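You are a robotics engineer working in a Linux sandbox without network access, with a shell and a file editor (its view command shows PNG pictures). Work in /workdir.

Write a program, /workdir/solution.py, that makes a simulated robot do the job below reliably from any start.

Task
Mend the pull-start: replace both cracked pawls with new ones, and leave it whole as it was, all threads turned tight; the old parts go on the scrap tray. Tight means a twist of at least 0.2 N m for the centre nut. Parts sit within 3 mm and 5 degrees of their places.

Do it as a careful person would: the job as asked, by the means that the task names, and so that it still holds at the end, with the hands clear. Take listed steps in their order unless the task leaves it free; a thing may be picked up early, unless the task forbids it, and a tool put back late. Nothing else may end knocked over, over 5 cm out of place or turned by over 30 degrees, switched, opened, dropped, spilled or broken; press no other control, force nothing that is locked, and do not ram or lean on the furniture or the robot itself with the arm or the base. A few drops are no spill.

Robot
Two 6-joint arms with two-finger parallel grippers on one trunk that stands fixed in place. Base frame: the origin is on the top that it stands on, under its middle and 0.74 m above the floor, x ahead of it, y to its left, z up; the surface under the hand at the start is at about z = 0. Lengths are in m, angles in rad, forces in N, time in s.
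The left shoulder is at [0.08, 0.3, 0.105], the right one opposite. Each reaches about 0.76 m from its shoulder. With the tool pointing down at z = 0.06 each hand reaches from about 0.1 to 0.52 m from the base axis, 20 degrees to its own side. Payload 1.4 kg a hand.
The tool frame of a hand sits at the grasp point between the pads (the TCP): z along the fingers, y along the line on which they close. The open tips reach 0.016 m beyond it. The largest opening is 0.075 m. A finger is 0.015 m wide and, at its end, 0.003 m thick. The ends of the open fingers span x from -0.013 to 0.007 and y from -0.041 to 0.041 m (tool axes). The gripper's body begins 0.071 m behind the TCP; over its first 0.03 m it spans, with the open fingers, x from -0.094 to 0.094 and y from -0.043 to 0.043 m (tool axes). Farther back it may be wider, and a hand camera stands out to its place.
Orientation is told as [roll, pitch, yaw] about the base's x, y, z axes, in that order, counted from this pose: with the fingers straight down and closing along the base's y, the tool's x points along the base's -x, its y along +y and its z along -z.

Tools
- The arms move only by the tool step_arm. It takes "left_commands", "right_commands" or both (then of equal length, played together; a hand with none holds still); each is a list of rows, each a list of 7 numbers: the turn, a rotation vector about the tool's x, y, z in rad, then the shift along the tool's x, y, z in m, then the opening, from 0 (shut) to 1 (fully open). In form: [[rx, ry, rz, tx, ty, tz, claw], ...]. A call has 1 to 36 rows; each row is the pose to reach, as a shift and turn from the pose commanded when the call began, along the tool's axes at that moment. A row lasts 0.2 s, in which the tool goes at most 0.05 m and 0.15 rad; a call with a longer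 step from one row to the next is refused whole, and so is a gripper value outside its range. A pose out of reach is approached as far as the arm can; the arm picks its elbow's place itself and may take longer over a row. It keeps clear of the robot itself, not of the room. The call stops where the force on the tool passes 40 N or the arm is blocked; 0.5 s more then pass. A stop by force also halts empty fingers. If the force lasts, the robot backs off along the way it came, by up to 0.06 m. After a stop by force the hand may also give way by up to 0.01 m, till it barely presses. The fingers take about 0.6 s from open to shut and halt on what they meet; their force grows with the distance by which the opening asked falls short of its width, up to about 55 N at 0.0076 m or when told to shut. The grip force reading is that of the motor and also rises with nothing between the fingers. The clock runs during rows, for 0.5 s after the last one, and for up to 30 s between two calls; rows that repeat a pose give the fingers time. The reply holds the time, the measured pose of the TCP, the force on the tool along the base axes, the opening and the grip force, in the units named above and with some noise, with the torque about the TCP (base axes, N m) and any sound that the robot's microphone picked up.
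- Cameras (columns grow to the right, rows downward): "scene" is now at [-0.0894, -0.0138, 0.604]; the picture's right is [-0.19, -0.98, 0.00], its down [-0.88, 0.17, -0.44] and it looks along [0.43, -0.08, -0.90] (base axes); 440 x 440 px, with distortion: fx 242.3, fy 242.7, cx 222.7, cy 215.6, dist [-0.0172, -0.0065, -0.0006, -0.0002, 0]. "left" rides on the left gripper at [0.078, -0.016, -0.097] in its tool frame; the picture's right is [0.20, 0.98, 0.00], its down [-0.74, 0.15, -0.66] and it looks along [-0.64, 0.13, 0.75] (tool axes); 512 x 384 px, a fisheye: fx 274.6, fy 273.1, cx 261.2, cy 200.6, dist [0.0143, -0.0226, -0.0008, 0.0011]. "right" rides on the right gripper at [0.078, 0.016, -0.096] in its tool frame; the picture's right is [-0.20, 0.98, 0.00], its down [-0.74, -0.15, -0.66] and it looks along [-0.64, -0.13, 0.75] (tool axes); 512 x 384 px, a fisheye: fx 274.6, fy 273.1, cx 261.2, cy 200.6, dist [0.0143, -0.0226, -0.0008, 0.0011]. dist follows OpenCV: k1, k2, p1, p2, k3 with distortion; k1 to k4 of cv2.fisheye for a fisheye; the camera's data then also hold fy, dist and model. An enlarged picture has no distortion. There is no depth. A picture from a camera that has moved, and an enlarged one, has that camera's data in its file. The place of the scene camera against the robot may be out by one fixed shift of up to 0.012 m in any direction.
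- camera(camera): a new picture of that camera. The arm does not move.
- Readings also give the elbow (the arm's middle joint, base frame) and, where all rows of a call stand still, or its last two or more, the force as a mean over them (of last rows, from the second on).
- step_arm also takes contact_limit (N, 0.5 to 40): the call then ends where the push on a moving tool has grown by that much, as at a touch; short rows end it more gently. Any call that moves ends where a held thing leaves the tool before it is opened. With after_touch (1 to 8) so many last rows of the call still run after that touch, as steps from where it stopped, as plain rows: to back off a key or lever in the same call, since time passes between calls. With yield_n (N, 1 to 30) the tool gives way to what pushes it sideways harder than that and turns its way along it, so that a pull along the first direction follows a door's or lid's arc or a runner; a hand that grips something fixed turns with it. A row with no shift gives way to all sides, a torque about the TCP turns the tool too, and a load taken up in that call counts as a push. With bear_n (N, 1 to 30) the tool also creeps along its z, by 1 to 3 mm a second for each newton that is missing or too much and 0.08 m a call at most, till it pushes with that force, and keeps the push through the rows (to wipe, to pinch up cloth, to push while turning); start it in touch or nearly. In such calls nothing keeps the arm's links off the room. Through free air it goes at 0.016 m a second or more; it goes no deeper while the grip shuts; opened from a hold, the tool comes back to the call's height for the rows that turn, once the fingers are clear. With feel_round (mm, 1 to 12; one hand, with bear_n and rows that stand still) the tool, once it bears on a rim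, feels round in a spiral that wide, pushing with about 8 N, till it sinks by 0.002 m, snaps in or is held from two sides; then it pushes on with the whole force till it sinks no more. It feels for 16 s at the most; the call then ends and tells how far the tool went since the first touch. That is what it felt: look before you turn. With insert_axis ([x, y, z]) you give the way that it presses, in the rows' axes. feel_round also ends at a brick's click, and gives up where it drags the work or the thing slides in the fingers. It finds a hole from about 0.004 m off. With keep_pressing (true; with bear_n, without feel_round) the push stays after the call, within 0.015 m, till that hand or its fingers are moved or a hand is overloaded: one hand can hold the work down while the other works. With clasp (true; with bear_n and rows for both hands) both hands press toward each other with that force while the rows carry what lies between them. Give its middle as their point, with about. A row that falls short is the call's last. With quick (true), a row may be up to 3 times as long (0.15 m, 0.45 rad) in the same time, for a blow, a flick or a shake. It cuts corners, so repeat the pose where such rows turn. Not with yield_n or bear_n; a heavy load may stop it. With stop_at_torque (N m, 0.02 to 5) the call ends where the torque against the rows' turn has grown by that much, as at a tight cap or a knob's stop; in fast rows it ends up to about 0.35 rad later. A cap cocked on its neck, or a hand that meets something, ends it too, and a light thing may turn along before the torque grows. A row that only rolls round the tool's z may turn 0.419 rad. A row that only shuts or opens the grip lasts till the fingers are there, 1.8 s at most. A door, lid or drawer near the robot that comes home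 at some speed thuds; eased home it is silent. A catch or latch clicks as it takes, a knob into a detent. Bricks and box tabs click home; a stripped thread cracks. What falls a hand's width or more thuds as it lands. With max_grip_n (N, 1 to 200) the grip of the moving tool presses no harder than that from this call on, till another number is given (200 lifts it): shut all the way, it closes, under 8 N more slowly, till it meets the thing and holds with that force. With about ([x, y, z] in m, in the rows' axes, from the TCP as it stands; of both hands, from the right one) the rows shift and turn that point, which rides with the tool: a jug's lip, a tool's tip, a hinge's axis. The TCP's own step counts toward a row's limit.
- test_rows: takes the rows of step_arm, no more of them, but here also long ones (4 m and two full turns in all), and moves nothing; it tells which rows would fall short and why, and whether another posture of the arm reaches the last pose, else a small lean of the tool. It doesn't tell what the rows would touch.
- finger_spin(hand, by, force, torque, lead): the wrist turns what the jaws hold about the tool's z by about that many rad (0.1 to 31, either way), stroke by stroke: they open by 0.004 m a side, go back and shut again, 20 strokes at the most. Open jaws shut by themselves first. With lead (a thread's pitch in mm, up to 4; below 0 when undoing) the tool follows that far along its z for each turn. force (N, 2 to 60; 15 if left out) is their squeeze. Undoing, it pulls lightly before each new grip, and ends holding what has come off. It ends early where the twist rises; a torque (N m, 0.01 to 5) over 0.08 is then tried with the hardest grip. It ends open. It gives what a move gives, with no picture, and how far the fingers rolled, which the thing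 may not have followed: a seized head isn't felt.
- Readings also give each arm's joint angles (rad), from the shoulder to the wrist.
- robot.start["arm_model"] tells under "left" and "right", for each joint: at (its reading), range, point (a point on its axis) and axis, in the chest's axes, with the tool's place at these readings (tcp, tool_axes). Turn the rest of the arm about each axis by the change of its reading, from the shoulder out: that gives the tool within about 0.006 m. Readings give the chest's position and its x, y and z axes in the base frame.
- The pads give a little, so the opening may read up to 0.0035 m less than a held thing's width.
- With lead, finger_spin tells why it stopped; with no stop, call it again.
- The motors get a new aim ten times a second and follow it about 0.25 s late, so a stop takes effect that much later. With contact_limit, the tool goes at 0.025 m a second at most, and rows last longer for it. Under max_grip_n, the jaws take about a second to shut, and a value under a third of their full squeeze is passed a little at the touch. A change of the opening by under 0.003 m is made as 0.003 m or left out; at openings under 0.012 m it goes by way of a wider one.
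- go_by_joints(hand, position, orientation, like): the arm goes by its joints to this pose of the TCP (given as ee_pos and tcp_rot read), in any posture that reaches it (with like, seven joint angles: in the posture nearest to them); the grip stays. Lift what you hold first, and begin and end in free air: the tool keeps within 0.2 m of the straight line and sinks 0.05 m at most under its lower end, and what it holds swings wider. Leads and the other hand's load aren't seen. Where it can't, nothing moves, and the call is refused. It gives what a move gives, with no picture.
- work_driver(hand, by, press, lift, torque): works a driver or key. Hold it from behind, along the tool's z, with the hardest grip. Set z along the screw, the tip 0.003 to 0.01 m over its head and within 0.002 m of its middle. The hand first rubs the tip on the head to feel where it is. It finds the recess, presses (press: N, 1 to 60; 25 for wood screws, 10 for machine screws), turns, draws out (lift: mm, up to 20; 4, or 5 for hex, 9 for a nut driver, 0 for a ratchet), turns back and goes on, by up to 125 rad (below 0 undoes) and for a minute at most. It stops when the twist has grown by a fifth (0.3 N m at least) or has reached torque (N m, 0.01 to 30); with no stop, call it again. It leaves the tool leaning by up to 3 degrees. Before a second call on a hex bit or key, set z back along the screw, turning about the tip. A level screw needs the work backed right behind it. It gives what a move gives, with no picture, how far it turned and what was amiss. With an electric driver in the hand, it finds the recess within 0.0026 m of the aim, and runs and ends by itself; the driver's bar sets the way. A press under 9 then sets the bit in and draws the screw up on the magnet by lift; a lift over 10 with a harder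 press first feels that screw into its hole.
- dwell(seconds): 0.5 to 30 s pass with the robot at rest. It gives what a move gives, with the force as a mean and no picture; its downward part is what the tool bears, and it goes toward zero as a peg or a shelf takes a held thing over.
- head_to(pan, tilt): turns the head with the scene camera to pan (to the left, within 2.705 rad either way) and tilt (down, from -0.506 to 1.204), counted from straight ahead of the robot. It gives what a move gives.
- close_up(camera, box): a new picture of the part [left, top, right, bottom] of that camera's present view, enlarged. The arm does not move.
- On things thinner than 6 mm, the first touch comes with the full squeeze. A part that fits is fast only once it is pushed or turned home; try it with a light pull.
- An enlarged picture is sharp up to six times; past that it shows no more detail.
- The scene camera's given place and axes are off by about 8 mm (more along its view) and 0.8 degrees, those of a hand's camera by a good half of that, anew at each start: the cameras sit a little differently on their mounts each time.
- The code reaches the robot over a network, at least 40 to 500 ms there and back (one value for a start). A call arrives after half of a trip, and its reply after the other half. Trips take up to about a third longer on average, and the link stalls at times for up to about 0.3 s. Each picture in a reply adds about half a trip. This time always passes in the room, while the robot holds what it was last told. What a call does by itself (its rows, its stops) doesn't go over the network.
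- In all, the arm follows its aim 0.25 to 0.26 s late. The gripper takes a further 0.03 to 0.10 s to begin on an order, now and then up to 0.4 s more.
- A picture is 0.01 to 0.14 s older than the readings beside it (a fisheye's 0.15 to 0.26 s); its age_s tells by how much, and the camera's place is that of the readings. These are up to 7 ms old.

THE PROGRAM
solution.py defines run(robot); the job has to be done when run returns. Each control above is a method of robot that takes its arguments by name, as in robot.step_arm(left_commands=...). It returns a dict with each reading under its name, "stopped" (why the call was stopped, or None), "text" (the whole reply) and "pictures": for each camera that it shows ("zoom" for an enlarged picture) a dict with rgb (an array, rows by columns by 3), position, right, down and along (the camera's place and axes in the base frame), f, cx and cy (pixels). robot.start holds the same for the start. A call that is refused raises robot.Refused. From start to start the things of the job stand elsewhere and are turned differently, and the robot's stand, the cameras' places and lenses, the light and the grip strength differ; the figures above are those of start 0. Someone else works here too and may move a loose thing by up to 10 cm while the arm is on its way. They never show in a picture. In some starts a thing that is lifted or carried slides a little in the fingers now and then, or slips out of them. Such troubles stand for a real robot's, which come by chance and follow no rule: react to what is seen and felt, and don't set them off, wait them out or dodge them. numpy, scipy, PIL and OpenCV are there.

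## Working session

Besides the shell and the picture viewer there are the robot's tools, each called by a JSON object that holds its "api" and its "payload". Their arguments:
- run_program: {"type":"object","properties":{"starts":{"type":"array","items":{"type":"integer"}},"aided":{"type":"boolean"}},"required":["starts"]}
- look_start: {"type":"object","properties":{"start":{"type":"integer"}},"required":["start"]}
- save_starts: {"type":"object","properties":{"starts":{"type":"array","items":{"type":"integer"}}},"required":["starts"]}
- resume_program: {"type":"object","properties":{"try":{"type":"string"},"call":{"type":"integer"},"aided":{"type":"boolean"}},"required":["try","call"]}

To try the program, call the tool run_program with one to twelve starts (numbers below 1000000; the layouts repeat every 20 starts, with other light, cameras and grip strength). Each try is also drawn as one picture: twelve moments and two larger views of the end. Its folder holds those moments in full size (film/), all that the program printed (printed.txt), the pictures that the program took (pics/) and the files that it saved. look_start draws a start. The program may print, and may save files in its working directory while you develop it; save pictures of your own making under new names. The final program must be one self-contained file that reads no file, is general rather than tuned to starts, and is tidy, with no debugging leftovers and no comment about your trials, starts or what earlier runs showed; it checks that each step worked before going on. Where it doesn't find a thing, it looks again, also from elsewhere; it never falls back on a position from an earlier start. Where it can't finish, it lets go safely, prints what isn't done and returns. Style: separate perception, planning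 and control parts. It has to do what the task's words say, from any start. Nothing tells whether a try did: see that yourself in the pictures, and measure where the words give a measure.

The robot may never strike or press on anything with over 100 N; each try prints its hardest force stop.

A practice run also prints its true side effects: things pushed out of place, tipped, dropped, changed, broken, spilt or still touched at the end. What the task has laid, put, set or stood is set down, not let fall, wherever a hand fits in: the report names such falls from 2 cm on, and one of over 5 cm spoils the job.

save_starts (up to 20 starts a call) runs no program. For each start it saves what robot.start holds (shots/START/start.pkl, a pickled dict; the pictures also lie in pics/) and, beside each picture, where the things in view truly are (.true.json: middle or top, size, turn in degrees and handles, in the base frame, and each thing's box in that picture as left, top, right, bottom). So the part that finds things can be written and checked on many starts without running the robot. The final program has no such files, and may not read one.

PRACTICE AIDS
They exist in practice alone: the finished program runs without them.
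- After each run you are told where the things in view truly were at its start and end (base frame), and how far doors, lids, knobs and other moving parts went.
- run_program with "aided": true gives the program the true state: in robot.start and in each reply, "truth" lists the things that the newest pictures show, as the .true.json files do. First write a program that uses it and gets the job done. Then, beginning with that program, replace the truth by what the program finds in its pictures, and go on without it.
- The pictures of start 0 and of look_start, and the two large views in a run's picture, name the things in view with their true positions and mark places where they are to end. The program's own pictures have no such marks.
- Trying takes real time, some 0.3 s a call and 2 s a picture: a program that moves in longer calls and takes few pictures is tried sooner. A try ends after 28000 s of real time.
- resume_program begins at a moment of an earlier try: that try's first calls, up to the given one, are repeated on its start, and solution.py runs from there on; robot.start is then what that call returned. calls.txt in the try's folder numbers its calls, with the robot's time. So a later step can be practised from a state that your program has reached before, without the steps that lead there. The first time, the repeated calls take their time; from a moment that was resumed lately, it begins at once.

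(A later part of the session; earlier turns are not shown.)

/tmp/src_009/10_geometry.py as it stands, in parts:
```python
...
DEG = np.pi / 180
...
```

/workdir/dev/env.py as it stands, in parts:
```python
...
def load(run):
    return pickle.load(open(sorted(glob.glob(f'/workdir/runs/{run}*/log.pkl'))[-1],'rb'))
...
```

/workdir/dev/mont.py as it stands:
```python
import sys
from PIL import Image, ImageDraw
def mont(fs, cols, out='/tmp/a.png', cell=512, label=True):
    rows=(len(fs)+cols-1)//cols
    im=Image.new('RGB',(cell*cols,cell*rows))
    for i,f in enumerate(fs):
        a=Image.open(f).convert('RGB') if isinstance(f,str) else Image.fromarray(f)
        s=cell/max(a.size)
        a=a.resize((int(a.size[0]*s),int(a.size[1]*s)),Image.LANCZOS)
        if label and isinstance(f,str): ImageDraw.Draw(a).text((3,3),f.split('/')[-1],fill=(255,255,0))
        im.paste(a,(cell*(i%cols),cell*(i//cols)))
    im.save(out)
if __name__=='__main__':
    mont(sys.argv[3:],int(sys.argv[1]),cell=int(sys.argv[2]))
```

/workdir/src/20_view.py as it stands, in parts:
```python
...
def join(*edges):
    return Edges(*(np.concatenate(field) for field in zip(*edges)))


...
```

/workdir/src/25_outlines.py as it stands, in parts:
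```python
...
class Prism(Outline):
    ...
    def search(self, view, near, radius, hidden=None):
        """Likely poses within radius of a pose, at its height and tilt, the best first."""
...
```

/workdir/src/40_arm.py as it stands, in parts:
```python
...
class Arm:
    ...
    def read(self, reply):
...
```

```bash
cd /workdir; cat > /tmp/t.py <<'E'
exec(open('/workdir/dev/env.py').read())
for run in ('012_start28','012_start29','012_start32','012_start24','012_start25','012_start37'):
    log=load(run)['log']; last=None; print(run); pend=None; step=0
    for e in log:
        if e['kind']=='snapshot': step=e['number']
        if e['kind']=='truth':
            h=[t for t in e['truth'] if t['name']=='pull-start']
            if h:
                y=h[0]['yaw']; c=np.array(h[0]['centre'])
                if last is not None and abs(y-last[0])>=2 and step<13: pend=(e['call'],y-last[0],np.round((c-last[1])*1e3))
                last=(y,c)
        if e['kind']=='play' and pend:
            print('  step',step,pend,'rows',len(e['aims']),'dq6',round((e['q'][5]-e['before'][5])/DEG),'w',round(e['w']*1e3,1)); pend=None
E
python3 /tmp/t.py
```

```text
012_start28
  step 1 (31, 2.0, array([1., 2., 0.])) rows 13 dq6 212 w 26.2
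  step 1 (42, 2.0, array([0., 0., 0.])) rows 13 dq6 212 w 26.7
  step 1 (71, 9.0, array([4., 3., 1.])) rows 13 dq6 213 w 27.0
012_start29
  step 1 (31, 2.0, array([1., 2., 0.])) rows 13 dq6 213 w 26.6
  step 1 (42, 3.0, array([1., 0., 0.])) rows 13 dq6 214 w 27.0
  step 1 (54, 2.0, array([1., 0., 0.])) rows 13 dq6 214 w 25.9
  step 1 (80, 7.0, array([3., 2., 0.])) rows 13 dq6 214 w 27.0
012_start32
  step 1 (30, 3.0, array([1., 3., 0.])) rows 13 dq6 213 w 26.9
  step 1 (58, 3.0, array([1., 4., 0.])) rows 13 dq6 212 w 26.9
  step 1 (71, 2.0, array([0., 2., 0.])) rows 13 dq6 213 w 26.2
  step 1 (78, 3.0, array([1., 3., 0.])) rows 13 dq6 212 w 26.9
  step 12 (358, -3.0, array([-1.,  1.,  0.])) rows 13 dq6 -212 w 26.9
  step 12 (392, -7.0, array([ 2., -4.,  0.])) rows 13 dq6 -212 w 26.9
012_start24
  step 1 (30, 2.0, array([1., 2., 0.])) rows 13 dq6 216 w 25.8
  step 1 (43, 2.0, array([0., 0., 0.])) rows 13 dq6 216 w 26.7
  step 1 (54, 4.0, array([0., 0., 0.])) rows 13 dq6 216 w 26.9
  step 1 (72, 2.0, array([ 1., -1.,  0.])) rows 13 dq6 216 w 27.1
012_start25
  step 1 (72, 4.0, array([ 1., -1.,  0.])) rows 13 dq6 214 w 27.0
012_start37
  step 12 (353, -2.0, array([ 1., -1.,  0.])) rows 13 dq6 -216 w 26.2
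  step 12 (358, -2.0, array([ 1., -1.,  0.])) rows 13 dq6 -216 w 26.9
  step 12 (377, -15.0, array([  0., -12.,   0.])) rows 12 dq6 -191 w 26.9
```

```bash
cd /workdir; cat > dev/tight.py <<'E'
import sys,re,glob
for d in sorted(glob.glob(f'/workdir/runs/{sys.argv[1]}_start*')):
    L=open(d+'/notes.txt').read()
    if '== STEP 13' not in L: continue
    a=L.split('== STEP 12')[1].split('== STEP 13'); s1=L.split('== STEP 1 ')[1].split('== STEP 2 ')[0]
    hs=[float(re.search(r'([\d.]+) *\] ',l).group(1)) for l in a[0].split('\n') if 'nut at' in l]
    h0=[float(re.search(r'([\d.]+) *\] ',l).group(1)) for l in s1.split('\n') if 'nut at' in l]
    drift=[l.split('housing')[1] for l in s1.split('\n') if 'nut at' in l][-1]
    out=[]
    for l in a[1].split('\n'):
        if l.startswith('roll'): out.append(l.split('M [')[1].split(']')[0].split()[2][:4].replace('0.','.')+('' if 'True' in l else '!'))
        elif 'nut at' in l: out.append('|')
        elif l.startswith(('lug','askew','HIND','LOST')): out.append('<'+l[:16]+'>')
    print(d.split('_start')[1],'drift',drift,'seat',h0[1],'down',hs[-3:],' '.join(out))
E
python3 dev/tight.py 012; for s in 22 23 24 25 26 32 36 37 38; do grep -c . runs/012_start$s/notes.txt >/dev/null; echo -n "$s: legs $(grep -c '^leg' runs/012_start$s/notes.txt) lost: $(grep '^LOST\|^HIND' runs/012_start$s/notes.txt | tr '\n' ';') seatfail $(grep -c 'seated.*False' runs/012_start$s/notes.txt) "; grep "^grip" runs/012_start$s/notes.txt | awk '{for(i=2;i<=NF;i++) if ($i ~ /^[0-9.]+$/) {printf "%s ", $i; break}}'; echo; done
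```

```text
22 drift  [1.   0.21 2.9 ] seat 71.91 down [73.81, 72.87, 72.13] <lug 20.7 0.93 [0> | | .05 .04 .03 .06 | .05 .07 .06 .05 | .07 .09 .07 .19 | .25 .29 .35 .32 .4 .4 .5 <askew -11.1>
23 drift  [1.51 0.99 1.14] seat 71.72 down [73.5, 72.81, 72.1] <lug 20.6 0.69 [0> | | .05 .04 .04 .09 | .02 .04 .08 .07 | .08 .04 .07 .13 | .15 .26 .31 .29 .39 .47 <askew -10.6>
24 drift  [10.24 -0.07  1.21] seat 71.49 down [73.13, 72.25, 72.16] <LOST 0> <lug 20.8 0.68 [ > | | .1 .07 .06 .08 | .05 .05 .05 .06 | .07 .06 .07 .03 | .05 .05 .07 .04 | .09 .04 .04 .04 | .04 .04 .15 .26 | .25 .29 .3 .32 .15 .45 <askew 5.0>
25 drift  [ 7.69  4.63 -2.03] seat 71.64 down [73.3, 72.65, 72.04] <lug 20.6 0.58 [-> | | .03 .05 .05 .06 | .07 .03 .07 .07 | .07 .04 .06 .08 | .05 .1 .1 .18 | .25 .29 .34 .41 .41 .43 <askew -3.5>
26 drift  [5.25 3.62 0.55] seat 71.54 down [73.55, 72.77, 71.93] <lug 20.6 0.73 [ > | | .03 .04 .09 .05 | .06 .06 .07 .03 | .07 .06 .09 .11 | .11 .18 .16 .27 | .18 .37 .41 .46 <askew -7.6>
32 drift  [13.68  3.97 11.05] seat 71.57 down [73.61, 72.56, 71.95] <lug 20.4 1.05 [-> | | .05 .04 .08 .03 | .08 .06 .02 .03 | .04 .06 .04 .06 | .06 .06 .11 .15 | .26 .33 .28 .36 .42 .37 .45 <askew -7.4>
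36 drift  [1.54 0.51 1.45] seat 71.96 down [73.08, 72.12, 71.94] <lug 20.7 0.7 [-1> | | .03 .08 .06 .07 | .09 .11 .2 .28 | .18 .37 .37 .43 <askew -9.1>
37 drift  [4.19 3.2  1.93] seat 71.75 down [73.39, 72.81, 72.1] <lug 20.8 0.66 [-> | | .09 .08 .06 .06 | .12 .04 .06 .02 | .07 .07 .05 .06 | .06 .07 .13 .15 | .27 .32 .38 .44 <askew -21.9> | | -.1 <lug 20.5 0.66 [1> | | .33 .37 .47 <askew -7.7>
38 drift  [2.59 0.1  4.06] seat 71.81 down [73.33, 72.54, 72.08] <lug 20.5 0.93 [-> | | .06 .04 .04 .07 | .07 .09 .07 .09 | .06 .03 .05 .03 | .06 .07 .12 .13 | .23 .27 .29 .38 .39 .47 <askew -7.9>
22: legs 11 lost: HINDERED a part slipped out;LOST retainer; seatfail 0 26.6 22.8 12.0 11.9 12.0 12.0 22.8 22.8 26.6 26.0 
23: legs 12 lost:  seatfail 0 26.6 22.7 11.9 12.1 12.1 12.2 12.1 12.1 12.0 22.7 26.4 27.0 
24: legs 22 lost: LOST 0;LOST scrap tray;LOST 0;LOST scrap tray;LOST 0;LOST 0;HINDERED a part slipped out;LOST 0; seatfail 0 26.7 22.9 12.0 12.0 12.2 12.2 12.4 12.2 12.2 12.2 12.2 12.2 22.5 26.5 27.1 
25: legs 10 lost:  seatfail 0 27.0 22.8 12.0 12.0 12.0 12.0 12.0 22.8 27.0 27.0 
26: legs 11 lost:  seatfail 1 26.6 22.8 12.0 12.0 12.2 12.0 12.2 12.2 22.8 26.4 27.0 
32: legs 12 lost:  seatfail 3 26.5 22.8 11.9 11.9 12.2 12.2 12.2 12.2 22.8 26.5 26.2 
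36: legs 12 lost:  seatfail 0 26.5 23.0 12.1 12.1 12.1 12.1 12.1 22.6 26.5 26.5 
37: legs 11 lost:  seatfail 0 26.2 22.7 11.8 11.8 12.2 11.8 12.2 12.2 22.7 26.2 26.9 
38: legs 10 lost: LOST new pawl; seatfail 0 26.7 22.9 12.1 11.8 12.1 12.1 22.9 26.4 26.4 
```

```bash
cd /workdir && wc -l src/*.py && cat src/10_geometry.py src/20_view.py
```

```text
  123 src/10_geometry.py
  230 src/20_view.py
  207 src/25_outlines.py
  161 src/30_bench.py
  288 src/40_arm.py
  262 src/50_eyes.py
  168 src/60_planner.py
  279 src/70_handler.py
  193 src/80_nut.py
   97 src/90_job.py
 2008 total
"""Replace the two cracked pawls of a pull-start and put it together again.

Perception  fits outlines of the known parts to the pictures.  The housing's green rim is the
            reference that ties the head camera and both (inexact) arms to one frame.
Control     moves the soft arms in that frame, making up for their friction.
Planning    picks arms, grips and places, and runs the steps of the job, checking each of them.

Poses are 4 x 4 matrices in metres; a twist is a rotation vector followed by a shift.
"""
from collections import namedtuple
from itertools import islice

import cv2
import numpy as np
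from scipy import ndimage, signal
from scipy.spatial.transform import Rotation

MM = 0.001
DEG = np.pi / 180
UP = np.array([0.0, 0.0, 1.0])


class Trouble(Exception):
    """A step of the job could not be done."""


class Hindered(Trouble):
    """Something went wrong that another try may get over."""


class Lost(Trouble):
    """A thing is not where it was last seen."""

    def __init__(self, thing):
        super().__init__("a thing is not to be seen")
        self.thing = thing


# ---------------------------------------------------------------------------------------------
# Geometry
# ---------------------------------------------------------------------------------------------

def pose_of(rotation=np.eye(3), position=(0, 0, 0)):
    pose = np.eye(4)
    pose[:3, :3] = rotation
    pose[:3, 3] = position
    return pose


def shift(x=0.0, y=0.0, z=0.0):
    return pose_of(position=(x, y, z))


def turn(vector):
    return pose_of(cv2.Rodrigues(np.array(vector, float))[0])


def flat(x, y, z, yaw=0.0):
    """The pose of a thing that lies level."""
    return shift(x, y, z) @ turn(UP * yaw)


def raised(pose, height):
    return shift(z=height) @ pose


def levelled(pose, point):
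    """The pose with its tilt taken out, turning about a point of the thing."""
    return flat(*carry(pose, point), yaw_of(pose)) @ shift(*-np.asarray(point))


def inverse(pose):
    return pose_of(pose[:3, :3].T, -pose[:3, :3].T @ pose[:3, 3])


def carry(pose, points):
    return np.asarray(points) @ pose[:3, :3].T + pose[:3, 3]


def from_twist(twist):
    return shift(*twist[3:]) @ turn(twist[:3])


def to_twist(pose):
    return np.r_[Rotation.from_matrix(pose[:3, :3]).as_rotvec(), pose[:3, 3]]


def blend(start, end, share):
    return start @ from_twist(share * to_twist(inverse(start) @ end))


def yaw_of(pose):
    return np.arctan2(pose[1, 0], pose[0, 0])


def tilt_of(pose):
    return np.arccos(np.clip(pose[2, 2], -1, 1))


def wrap(angle):
    return (angle + np.pi) % (2 * np.pi) - np.pi


def unit(vectors):
    return vectors / (np.linalg.norm(vectors, axis=-1, keepdims=True) + 1e-12)


def apart(first, second):
    """The level distance between two poses."""
    return np.linalg.norm(first[:2, 3] - second[:2, 3])


def spread(angles, lengths):
    """Standard deviations of a twist, from degrees and millimetres."""
    return np.r_[np.ones(3) * angles * DEG, np.ones(3) * lengths * MM]


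def square_up(matrix):
    left, _, right = np.linalg.svd(matrix)
    return left @ right


POINTING_DOWN = pose_of(np.diag([-1.0, 1.0, -1.0]))


# ---------------------------------------------------------------------------------------------
# Perception: pictures, and outlines fitted to them
# ---------------------------------------------------------------------------------------------

SHADES = {
    "green": lambda r, g, b: g - b,
    "brass": lambda r, g, b: np.min([g - b, 3 * r - 2 * g - b, 2.5 * g - r - 1.5 * b], 0).clip(0),
    "red": lambda r, g, b: r - g,
    "ruddy": lambda r, g, b: 150 * (r - g) / (r + g + 20),
    "brown": lambda r, g, b: 2 * np.minimum(r - g, g - b).clip(0),
    "light": lambda r, g, b: (r + g + b) / 3,
}


class View:
    """One picture with its lens, and the best known pose of its camera."""

    def __init__(self, picture):
        self.rgb = np.asarray(picture["rgb"], np.float32)
        self.size = np.array(self.rgb.shape[1::-1])
        self.focal = np.array([picture["f"], picture.get("fy", picture["f"])])
        self.centre = np.array([picture["cx"], picture["cy"]]) - 0.5
        self.model = picture.get("model")
        self.dist = np.array(picture.get("dist", np.zeros(5)), float)
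        axes = np.array([picture["right"], picture["down"], picture["along"]]).T
        self.told_pose = pose_of(square_up(axes), picture["position"])
        self.pose = self.told_pose
        self._shades = {"colour": self.rgb}

    def shade(self, name):
        if name not in self._shades:
            self._shades[name] = SHADES[name](*np.moveaxis(self.rgb, -1, 0))
        return self._shades[name]

    def _bend(self, angle):
        return 1 + sum(k * angle ** (2 * n + 2) for n, k in enumerate(self.dist[:4]))

    def lens(self, points):
        """Pixels of points that are given in the camera's axes."""
        if self.model == "fisheye":
            off_axis = np.hypot(points[..., 0], points[..., 1]) + 1e-12
            angle = np.arctan2(off_axis, points[..., 2])
            plane = points[..., :2] * (angle * self._bend(angle) / off_axis)[..., None]
        else:
            plane = points[..., :2] / np.maximum(points[..., 2:], MM)
            if self.model == "radial":
                k1, k2, p1, p2, k3 = self.dist
                x, y = plane[..., 0], plane[..., 1]
                r2 = x * x + y * y
                gain = 1 + r2 * (k1 + r2 * (k2 + r2 * k3))
                plane = np.stack([x * gain + 2 * p1 * x * y + p2 * (r2 + 2 * x * x),
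                                  y * gain + p1 * (r2 + 2 * y * y) + 2 * p2 * x * y], -1)
        return plane * self.focal + self.centre

    def pixels(self, points, pose=np.eye(4)):
        return self.lens(carry(inverse(self.pose) @ pose, points))

    def rays(self, pixels):
        plane = (np.asarray(pixels, float) - self.centre) / self.focal
        if self.model == "fisheye":
            radius = np.linalg.norm(plane, axis=-1, keepdims=True) + 1e-12
            angle = radius
            for _ in range(8):
                angle = radius / self._bend(angle)
            rays = np.concatenate([plane * np.sin(angle) / radius, np.cos(angle)], -1)
        else:
            rays = np.concatenate([plane, np.ones_like(plane[..., :1])], -1)
            for _ in range(5):
                rays[..., :2] += plane - (self.lens(rays) - self.centre) / self.focal
        return unit(rays) @ self.pose[:3, :3].T

    def on_level(self, pixels, height):
        """The points at the given height that these pixels show."""
        rays = self.rays(pixels)
        eye = self.pose[:3, 3]
        return eye + rays * (height - eye[2]) / np.minimum(rays[..., 2:], -0.02)

    def shows(self, pixels, margin=4):
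        return np.all((pixels > margin) & (pixels < self.size - 1 - margin), axis=-1)

    def pixels_per_mm(self, pose):
        return self.focal[0] * MM / np.linalg.norm(pose[:3, 3] - self.pose[:3, 3])


def sample(image, pixels):
    grid = pixels.reshape(-1, pixels.shape[-2], 2).astype(np.float32)
    values = cv2.remap(image, grid[..., 0], grid[..., 1], cv2.INTER_LINEAR,
                       borderMode=cv2.BORDER_REPLICATE)
    return values.reshape(pixels.shape[:-1] + image.shape[2:])


# Points on a thing's edges, in its own axes.  Going outward the shade falls (sense 1), rises
# (sense -1) or changes either way (sense 0).
Edges = namedtuple("Edges", "points outward tangent sense")
Fit = namedtuple("Fit", "pose information support count")


def join(*edges):
    return Edges(*(np.concatenate(field) for field in zip(*edges)))


def only(edges, chosen):
    return Edges(*(field[chosen] for field in edges))


def arc(radius, height, angles, centre=(0, 0), sense=1):
    outward = np.stack([np.cos(angles), np.sin(angles), 0 * angles], -1)
    return Edges(np.r_[centre, height] + radius * outward, outward, np.cross(UP, outward),
                 np.full(len(angles), sense))


def line(start, end, outward, count, sense=1):
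    start, end = np.array(start, float), np.array(end, float)
    shares = (np.arange(count)[:, None] + 0.5) / count
    return Edges(start + shares * (end - start), np.tile(unit(np.array(outward, float)), (count, 1)),
                 np.tile(unit(end - start), (count, 1)), np.full(count, sense))


def facing(edges, eye):
    """How far the wall under each edge point is turned to the eye, from -1 to 1."""
    return np.sum(unit(eye - edges.points) * edges.outward, -1)


def drawn(view, edges, pose):
    """The pixels of the edges, and their outward directions in the picture."""
    pixels = view.pixels(edges.points, pose)
    along = unit(view.pixels(edges.points + 1e-4 * edges.tangent, pose) - pixels)
    out = view.pixels(edges.points + 1e-4 * edges.outward, pose) - pixels
    normals = np.stack([along[:, 1], -along[:, 0]], -1)
    return pixels, normals * np.where(np.sum(normals * out, -1) < 0, -1, 1)[:, None]


def signed(slopes, sense):
    """Edge strength from the slopes of a shade (or of all three colours) going outward."""
    if slopes.ndim == 3:
        return np.linalg.norm(slopes, axis=-1) / np.sqrt(3)
    return np.where(sense[:, None] == 0, np.abs(slopes), -slopes * sense[:, None])


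def find_edges(image, pixels, normals, sense, reach):
    """For each pixel, the offset along its normal to the best edge, and that edge's strength."""
    step = 0.5
    offsets = np.arange(-reach - 3, reach + 3.01, step)
    lines = pixels[:, None] + offsets[None, :, None] * normals[:, None]
    sideways = np.stack([-normals[:, 1], normals[:, 0]], -1)[:, None]
    profiles = sum(sample(image, lines + k * sideways) for k in (-1, 0, 1)) / 3
    slopes = ndimage.gaussian_filter1d(profiles, 1 / step, axis=1, order=1) / step
    strength, offsets = signed(slopes, sense)[:, 5:-5], offsets[5:-5]
    before, here, after = strength[:, :-2], strength[:, 1:-1], strength[:, 2:]
    peaks = np.where((here >= before) & (here >= after), here, 0)
    best = np.argmax(peaks / (1 + (offsets[1:-1] / reach) ** 2), axis=1)
    a, b, c = (field[np.arange(len(best)), best] for field in (before, peaks, after))
    fine = np.clip(0.5 * (a - c) / np.minimum(a - 2 * b + c, -1e-6), -1, 1)
    return offsets[1:-1][best] + step * fine, b


class Outline:
    """What a kind of thing looks like: its edges as seen from an eye, and the shade they show in."""
    shade = "colour"
    faintest = 3.0

    def edges(self, eye):
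        raise NotImplementedError

    def visible(self, view, pose, hidden=None):
        edges = self.edges(carry(inverse(pose), view.pose[:3, 3]))
        shown = view.shows(view.pixels(edges.points, pose))
        if hidden is not None:
            shown &= ~hidden(carry(pose, edges.points))
        return only(edges, shown)

    def _scores(self, view, image, edges, pose, moves, step):
        """How well the edges lie on those of a blurred picture, after each of these moves in pixels."""
        if len(edges.points) < 12:
            return np.zeros(len(moves))
        pixels, normals = drawn(view, edges, pose)
        places, span = pixels[:, None] + moves[None], step * normals[:, None]
        strength = signed(sample(image, places + span) - sample(image, places - span), edges.sense)
        return np.mean(strength / (np.abs(strength) + 4 * self.faintest), axis=0)

    def slide(self, view, pose, reach, hidden=None):
        """Slides the outline over the picture, by up to reach pixels, to where it fits best."""
        edges = self.visible(view, pose, hidden)
        if len(edges.points) < 12:
            return pose
        step = max(1.0, reach / 14)
        steps = np.arange(-reach, reach + 0.1, step)
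        moves = np.stack(np.meshgrid(steps, steps), -1).reshape(-1, 2)
        image = cv2.GaussianBlur(view.shade(self.shade), (0, 0), step)
        best = moves[np.argmax(self._scores(view, image, edges, pose, moves, step))]
        middle = view.pixels(edges.points, pose).mean(0)
        before, after = view.rays(np.array([middle, middle + best]))
        distance = np.linalg.norm(carry(pose, edges.points).mean(0) - view.pose[:3, 3])
        return shift(*(distance * (after - before))) @ pose

    def spin(self, view, pose, reach, hidden=None):
        """Turns the outline about its axis, by up to reach, to where it fits best."""
        image = cv2.GaussianBlur(view.shade(self.shade), (0, 0), 2)
        poses = [pose @ turn(UP * angle) for angle in np.arange(-reach, reach, 2 * DEG)]
        return max(poses, key=lambda trial: self._scores(view, image, self.visible(view, trial, hidden), trial,
                                                         np.zeros((1, 2)), 2).item())

    def fit(self, view, pose, doubt, reaches, expected=None, hidden=None, noise=0.6):
        """Refines a pose; doubt is how far it may be from the expected one, in the thing's axes."""
        expected = pose if expected is None else expected
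        prior = np.diag(doubt ** -2.0)
        for reach in reaches:
            edges = self.visible(view, pose, hidden)
            if len(edges.points) < 12:
                return Fit(pose, prior * 0, 0.0, 0)
            pixels, normals = drawn(view, edges, pose)
            offsets, strength = find_edges(view.shade(self.shade), pixels, normals, edges.sense, reach)
            targets = pixels + offsets[:, None] * normals
            trust = np.clip(strength / self.faintest - 0.7, 0, 1)

            def misses(trial):
                return np.sum((view.pixels(edges.points, trial) - targets) * normals, -1)

            for _ in range(4):
                miss = misses(pose)
                slopes = np.stack([misses(pose @ from_twist(nudge)) - miss
                                   for nudge in np.eye(6) * 1e-6], -1) / 1e-6
                weights = trust / (1 + (miss / (0.3 * reach)) ** 2) / max(noise, 0.2 * reach) ** 2
                information = slopes.T @ (weights[:, None] * slopes)
                pull = slopes.T @ (weights * miss) + prior @ to_twist(inverse(expected) @ pose)
                pose = pose @ from_twist(-np.linalg.solve(information + prior, pull))
        agree = (np.abs(misses(pose)) < 0.5 * reach) & (trust > 0.3)
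        return Fit(pose, information, agree.mean(), int(agree.sum()))
```

```bash
cd /workdir && cat src/25_outlines.py
```

```text
# ---------------------------------------------------------------------------------------------
# Perception: the shapes of the things.  Heights of the housing count from the table.
# ---------------------------------------------------------------------------------------------

BOARD_TOP, REEL_TOP, PIN_TOP, STUD_TOP = 11 * MM, 41 * MM, 52 * MM, 82 * MM
TIP = 16 * MM                      # how far the fingers reach beyond the tool point
FULL_OPENING = 75 * MM
TURN = np.arange(0, 360, 3) * DEG


class Rim(Outline):
    """The green rim of the housing with its three lugs."""
    shade = "green"
    height, inner, outer, reel = 34 * MM, 70.06 * MM, 76 * MM, 64 * MM

    def __init__(self):
        between_lugs = np.abs(wrap(3 * TURN)) > 45 * DEG
        outside, holes = [arc(self.outer, self.height, TURN[between_lugs])], []
        for number, angle in enumerate(np.array([0, 120, 240]) * DEG):
            way = np.array([np.cos(angle), np.sin(angle)])
            around = np.arange(-80, 81, 10) * DEG
            if number == 0:                    # the rope's guide stands out beyond this lug
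                around = around[np.abs(around) > 65 * DEG]
            outside.append(arc(9.94 * MM, self.height, angle + around, 82.2 * MM * way))
            holes.append(arc(2.9 * MM, self.height, TURN[::8], 84.3 * MM * way, sense=-1))
        self.inside = arc(self.inner, 34.85 * MM, TURN, sense=-1)
        self.outside, self.holes = join(*outside), join(*holes)

    def edges(self, eye):
        edges = join(self.inside, only(self.outside, facing(self.outside, eye) < 0),
                     only(self.holes, facing(self.holes, eye) > 0))
        sight = eye - edges.points
        over_reel = edges.points + sight * (REEL_TOP - edges.points[:, 2:]) / sight[:, 2:]
        return only(edges, np.linalg.norm(over_reel[:, :2], axis=1) > self.reel)


class Fingers(Outline):
    """The ends of the two dark fingers, in the tool's axes."""
    shade = "light"
    faintest = 2.0
    # Corners of one finger: x, y beyond its pad, z.
    far_edge = np.array([[-6.4, 0, 14.35], [-18.7, 0.07, 1.2], [-31.2, 0.9, -12.6]]) * MM
    back = np.array([[5.3, 2.87, 14.8], [5.2, 5.65, -0.3], [5.1, 7.5, -10.3]]) * MM
    point = np.array([[4.4, 0.9, 16], [4.4, 1.9, 16]]) * MM

    def __init__(self, opening):
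        lines = []
        for side in (-1, 1):
            far, back, point = ((corners + [0, opening / 2, 0]) * [1, side, 1]
                                for corners in (self.far_edge, self.back, self.point))
            lines += [line(*far[:2], (0, -side, 0), 12, -1), line(*far[1:], (0, -side, 0), 8, -1),
                      line(*back[:2], (0, side, 0), 12, -1), line(*back[1:], (0, side, 0), 6, -1),
                      line(*point, UP, 8, -1)]
        self.lines = join(*lines)

    def edges(self, eye):
        return self.lines


def behind_fingers(tool, opening, eye):
    """A test for points that the fingers may hide from the eye."""
    to_tool = inverse(tool)
    eye = carry(to_tool, eye)

    def hidden(points):
        points = carry(to_tool, points)
        x, y, z = np.moveaxis(points[:, None] + np.linspace(0.01, 0.7, 90)[:, None]
                              * (eye - points)[:, None], -1, 0)
        rise = TIP - z
        depth = np.abs(y) - opening / 2
        thickness = np.maximum(3.5 * MM + 0.19 * rise, 0.42 * rise - 2 * MM)
        inside = ((rise > -0.7 * MM) & (depth > -0.5 * MM) & (depth < thickness + 0.7 * MM)
                  & (x < 6.5 * MM + 0.07 * rise) & (x > -7.5 * MM - 0.95 * rise))
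        body = (z < -55 * MM) & (x < 20 * MM)
        return (inside | body).any(1)
    return hidden


class Prism(Outline):
    """A low body with upright, bevelled walls, known by its silhouette and its tint.

    Sizes are given in millimetres.  The silhouette repeats after a turn of period.
    """

    def __init__(self, contour, foot, top, bevel, period, shade, tint, roughness=0.4, taper=0):
        self.contour, self.period, self.shade, self.tint = contour, period, shade, tint
        self.insets = np.array([bevel + taper, taper, 0, bevel]) * MM
        self.levels = np.array([foot, foot + bevel, top - bevel, top]) * MM
        self.roughness = roughness
        self.radius = np.linalg.norm(contour.points, axis=1).max()
        self.middle = UP * self.levels.mean()

    def edges(self, eye):
        points, outward = self.contour.points, self.contour.outward
        towards = eye - points
        corner = np.argmin(np.outer(towards[:, 2], self.insets)
                           + np.outer(np.sum(towards * outward, -1), self.levels), axis=1)
        return self.contour._replace(points=points - self.insets[corner, None] * outward
                                     + self.levels[corner, None] * UP)

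    def search(self, view, near, radius, hidden=None):
        """Likely poses within radius of a pose, at its height and tilt, the best first."""
        step = max(0.7 * MM, radius / 100)
        cells = int((radius + self.radius) / step) + 2
        axis = np.arange(-cells, cells + 1) * step
        x, y, z = carry(near, self.middle)
        grid = np.stack(np.meshgrid(x + axis, y + axis, z), -1)[:, :, 0]
        power = 2 if self.shade == "colour" else 1
        field = self._slopes(view, grid, step) ** power
        turns = np.arange(-self.period / 2, self.period / 2, 10 * DEG) if self.period else [0]
        poses = [near @ turn(UP * angle) for angle in turns]
        scores = [signal.correlate(field, self._stencil(view, pose, step, power, hidden), "same", "fft").real
                  for pose in poses]
        inside = np.abs(axis) <= radius
        best = np.max(scores, 0) * inside * inside[:, None]
        highest = ndimage.maximum_filter(best, int(self.radius / step / 2) * 2 + 1)
        peaks = sorted(map(tuple, np.argwhere((best == highest) & (best > 0.15))), key=lambda peak: -best[peak])
        return [shift(axis[column], axis[row]) @ poses[np.argmax([score[row, column] for score in scores])]
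                for row, column in peaks[:5]]

    def _slopes(self, view, grid, step):
        """The way in which the shade falls over a level grid, as complex numbers of up to unit size."""
        pixels = view.pixels(grid)
        blur = max(0.5, 0.5 * step / MM * view.pixels_per_mm(shift(*grid.mean((0, 1)))))
        shade = view.shade("light" if self.shade == "colour" else self.shade)
        image = sample(cv2.GaussianBlur(shade, (0, 0), blur), pixels)
        field = -(cv2.Sobel(image, -1, 1, 0) + 1j * cv2.Sobel(image, -1, 0, 1)) / 8
        return field / (np.abs(field) + 0.7 * self.faintest) * view.shows(pixels)

    def _stencil(self, view, pose, step, power, hidden):
        """The silhouette's outward directions, laid out on such a grid."""
        edges = self.edges(carry(inverse(pose), view.pose[:3, 3]))
        if hidden is not None:
            edges = only(edges, ~hidden(carry(pose, edges.points)))
        middle = carry(pose, self.middle)
        places = view.on_level(view.pixels(edges.points, pose), middle[2]) - middle
        half = int(np.abs(places[:, :2]).max(initial=step) / step) + 1
        stencil = np.zeros((2 * half + 1,) * 2, complex)
        columns, rows = np.round(places[:, :2] / step).astype(int).T + half
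        weights = edges.sense if power == 1 else np.ones(len(places))
        np.add.at(stencil, (rows, columns), weights * (edges.outward @ pose[:2, :3].T @ [1, 1j]) ** power)
        return stencil / max(np.abs(weights).sum(), 20)

    def match(self, view, pose, doubt, expected=None, hidden=None, first_reach=1.6):
        """A fit whose support is nil unless enough of the thing shows and its tint is right."""
        reaches = np.geomspace(max(first_reach, 2 * self.roughness), self.roughness, 5)
        reaches = np.maximum(reaches * view.pixels_per_mm(pose), np.linspace(3, 1.5, 5))
        fit = self.fit(view, pose, doubt, reaches, expected, hidden)
        face = carry(fit.pose, 0.7 * self.contour.points + UP * self.levels[-1])
        face = face[view.shows(view.pixels(face)) & (True if hidden is None else ~hidden(face))]
        if fit.count < 0.25 * len(self.contour.points) or len(face) < 5:
            return fit._replace(support=0.0)
        r, g, b = np.median(sample(view.rgb, view.pixels(face)[None])[0], 0) + 1
        record("tint", shade=self.shade, rgb=(r, g, b), support=fit.support)  # DEV
        return fit if self.tint(g / r, b / r) else fit._replace(support=0.0)


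class Pawl(Prism):
    """A pawl: its top face with the hole, and the foot of the walls that are turned to the eye."""

    def __init__(self, shade, tint, roughness):
        super().__init__(PAWL_CONTOUR, 0, 12, 0.85, 360 * DEG, shade, tint, roughness)
        self.hole = arc(2.75 * MM, 11.55 * MM, TURN[::5], PAWL_HOLE[:2], sense=-1)

    def edges(self, eye):
        silhouette = super().edges(eye)
        top = np.where(silhouette.points[:, 2:] > self.middle[2], silhouette.points,
                       self.contour.points + UP * self.levels[2])
        foot = only(silhouette, facing(silhouette, eye) > 0.12)
        return join(silhouette._replace(points=top), foot._replace(sense=0 * foot.sense), self.hole)


def polygon(corners, spacing):
    """The straight edges through corners that run counterclockwise round a thing, in millimetres."""
    corners = np.c_[corners, np.zeros(len(corners))] * MM
    return join(*(line(start, end, np.cross(end - start, UP),
                       max(2, int(np.linalg.norm(end - start) / MM / spacing)))
                  for start, end in zip(corners, corners[1:])))


def disc(radius, sense=1):
    return arc(radius * MM, 0, TURN, sense=sense)


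RIM = Rim()
PAWL_HOLE = np.array([-14 * MM, 0, 0])
PAWL_CONTOUR = join(arc(6.5 * MM, 0, np.arange(94, 270, 7.5) * DEG, PAWL_HOLE[:2]),
                    polygon([(-14, -6.5), (18.5, -6.5), (20.5, -3.5), (12.6, 6.5), (-14, 6.5)], 0.9))
TRAY_CONTOUR = polygon([(-54.5, -45.5), (54.5, -45.5), (60.5, -39.5), (60.5, 39.5), (54.5, 45.5),
                        (-54.5, 45.5), (-60.5, 39.5), (-60.5, -39.5), (-54.5, -45.5)], 3)

# A kind of thing: its outline, its width between the pads, the point that the fingertips go to,
# and the (radius, top) of a hub that stands out of it.
Kind = namedtuple("Kind", "name outline width grip hub", defaults=(None, None, None))
NEW_PAWL = Kind("new pawl", Pawl("light", lambda g, b: g > 0.85 and b > 0.65, 0.4),
                13 * MM, np.array([0, 0, 4]) * MM)
OLD_PAWL = Kind("cracked pawl", Pawl("brown", lambda g, b: 0.5 < g < 0.9 and b < 0.65, 0.6),
                13 * MM, np.array([0, 0, 4]) * MM)
RETAINER = Kind("retainer", Prism(disc(32, 0), 1.2, 1.2, 0, 0, "colour", lambda g, b: g > 0.8 and b > 0.65, 0.6),
                24 * MM, np.array([0, 0, 4.5]) * MM, (12 * MM, 12 * MM))
WASHER = Kind("washer", Prism(disc(14), 0, 7, 0.8, 0, "red", lambda g, b: g < 0.6),
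              28 * MM, np.array([0, 0, 1.5]) * MM)
NUT = Kind("nut", Prism(disc(14), 4, 14, 0.6, 0, "brass", lambda g, b: g > 0.62 and b < 0.7 * g, 0.8),
           28 * MM, np.array([0, 0, 3.5]) * MM)
TRAY = Kind("scrap tray", Prism(TRAY_CONTOUR, 3, 25.5, 1.5, 180 * DEG, "ruddy", lambda g, b: g < 0.6, 2, taper=3))
```

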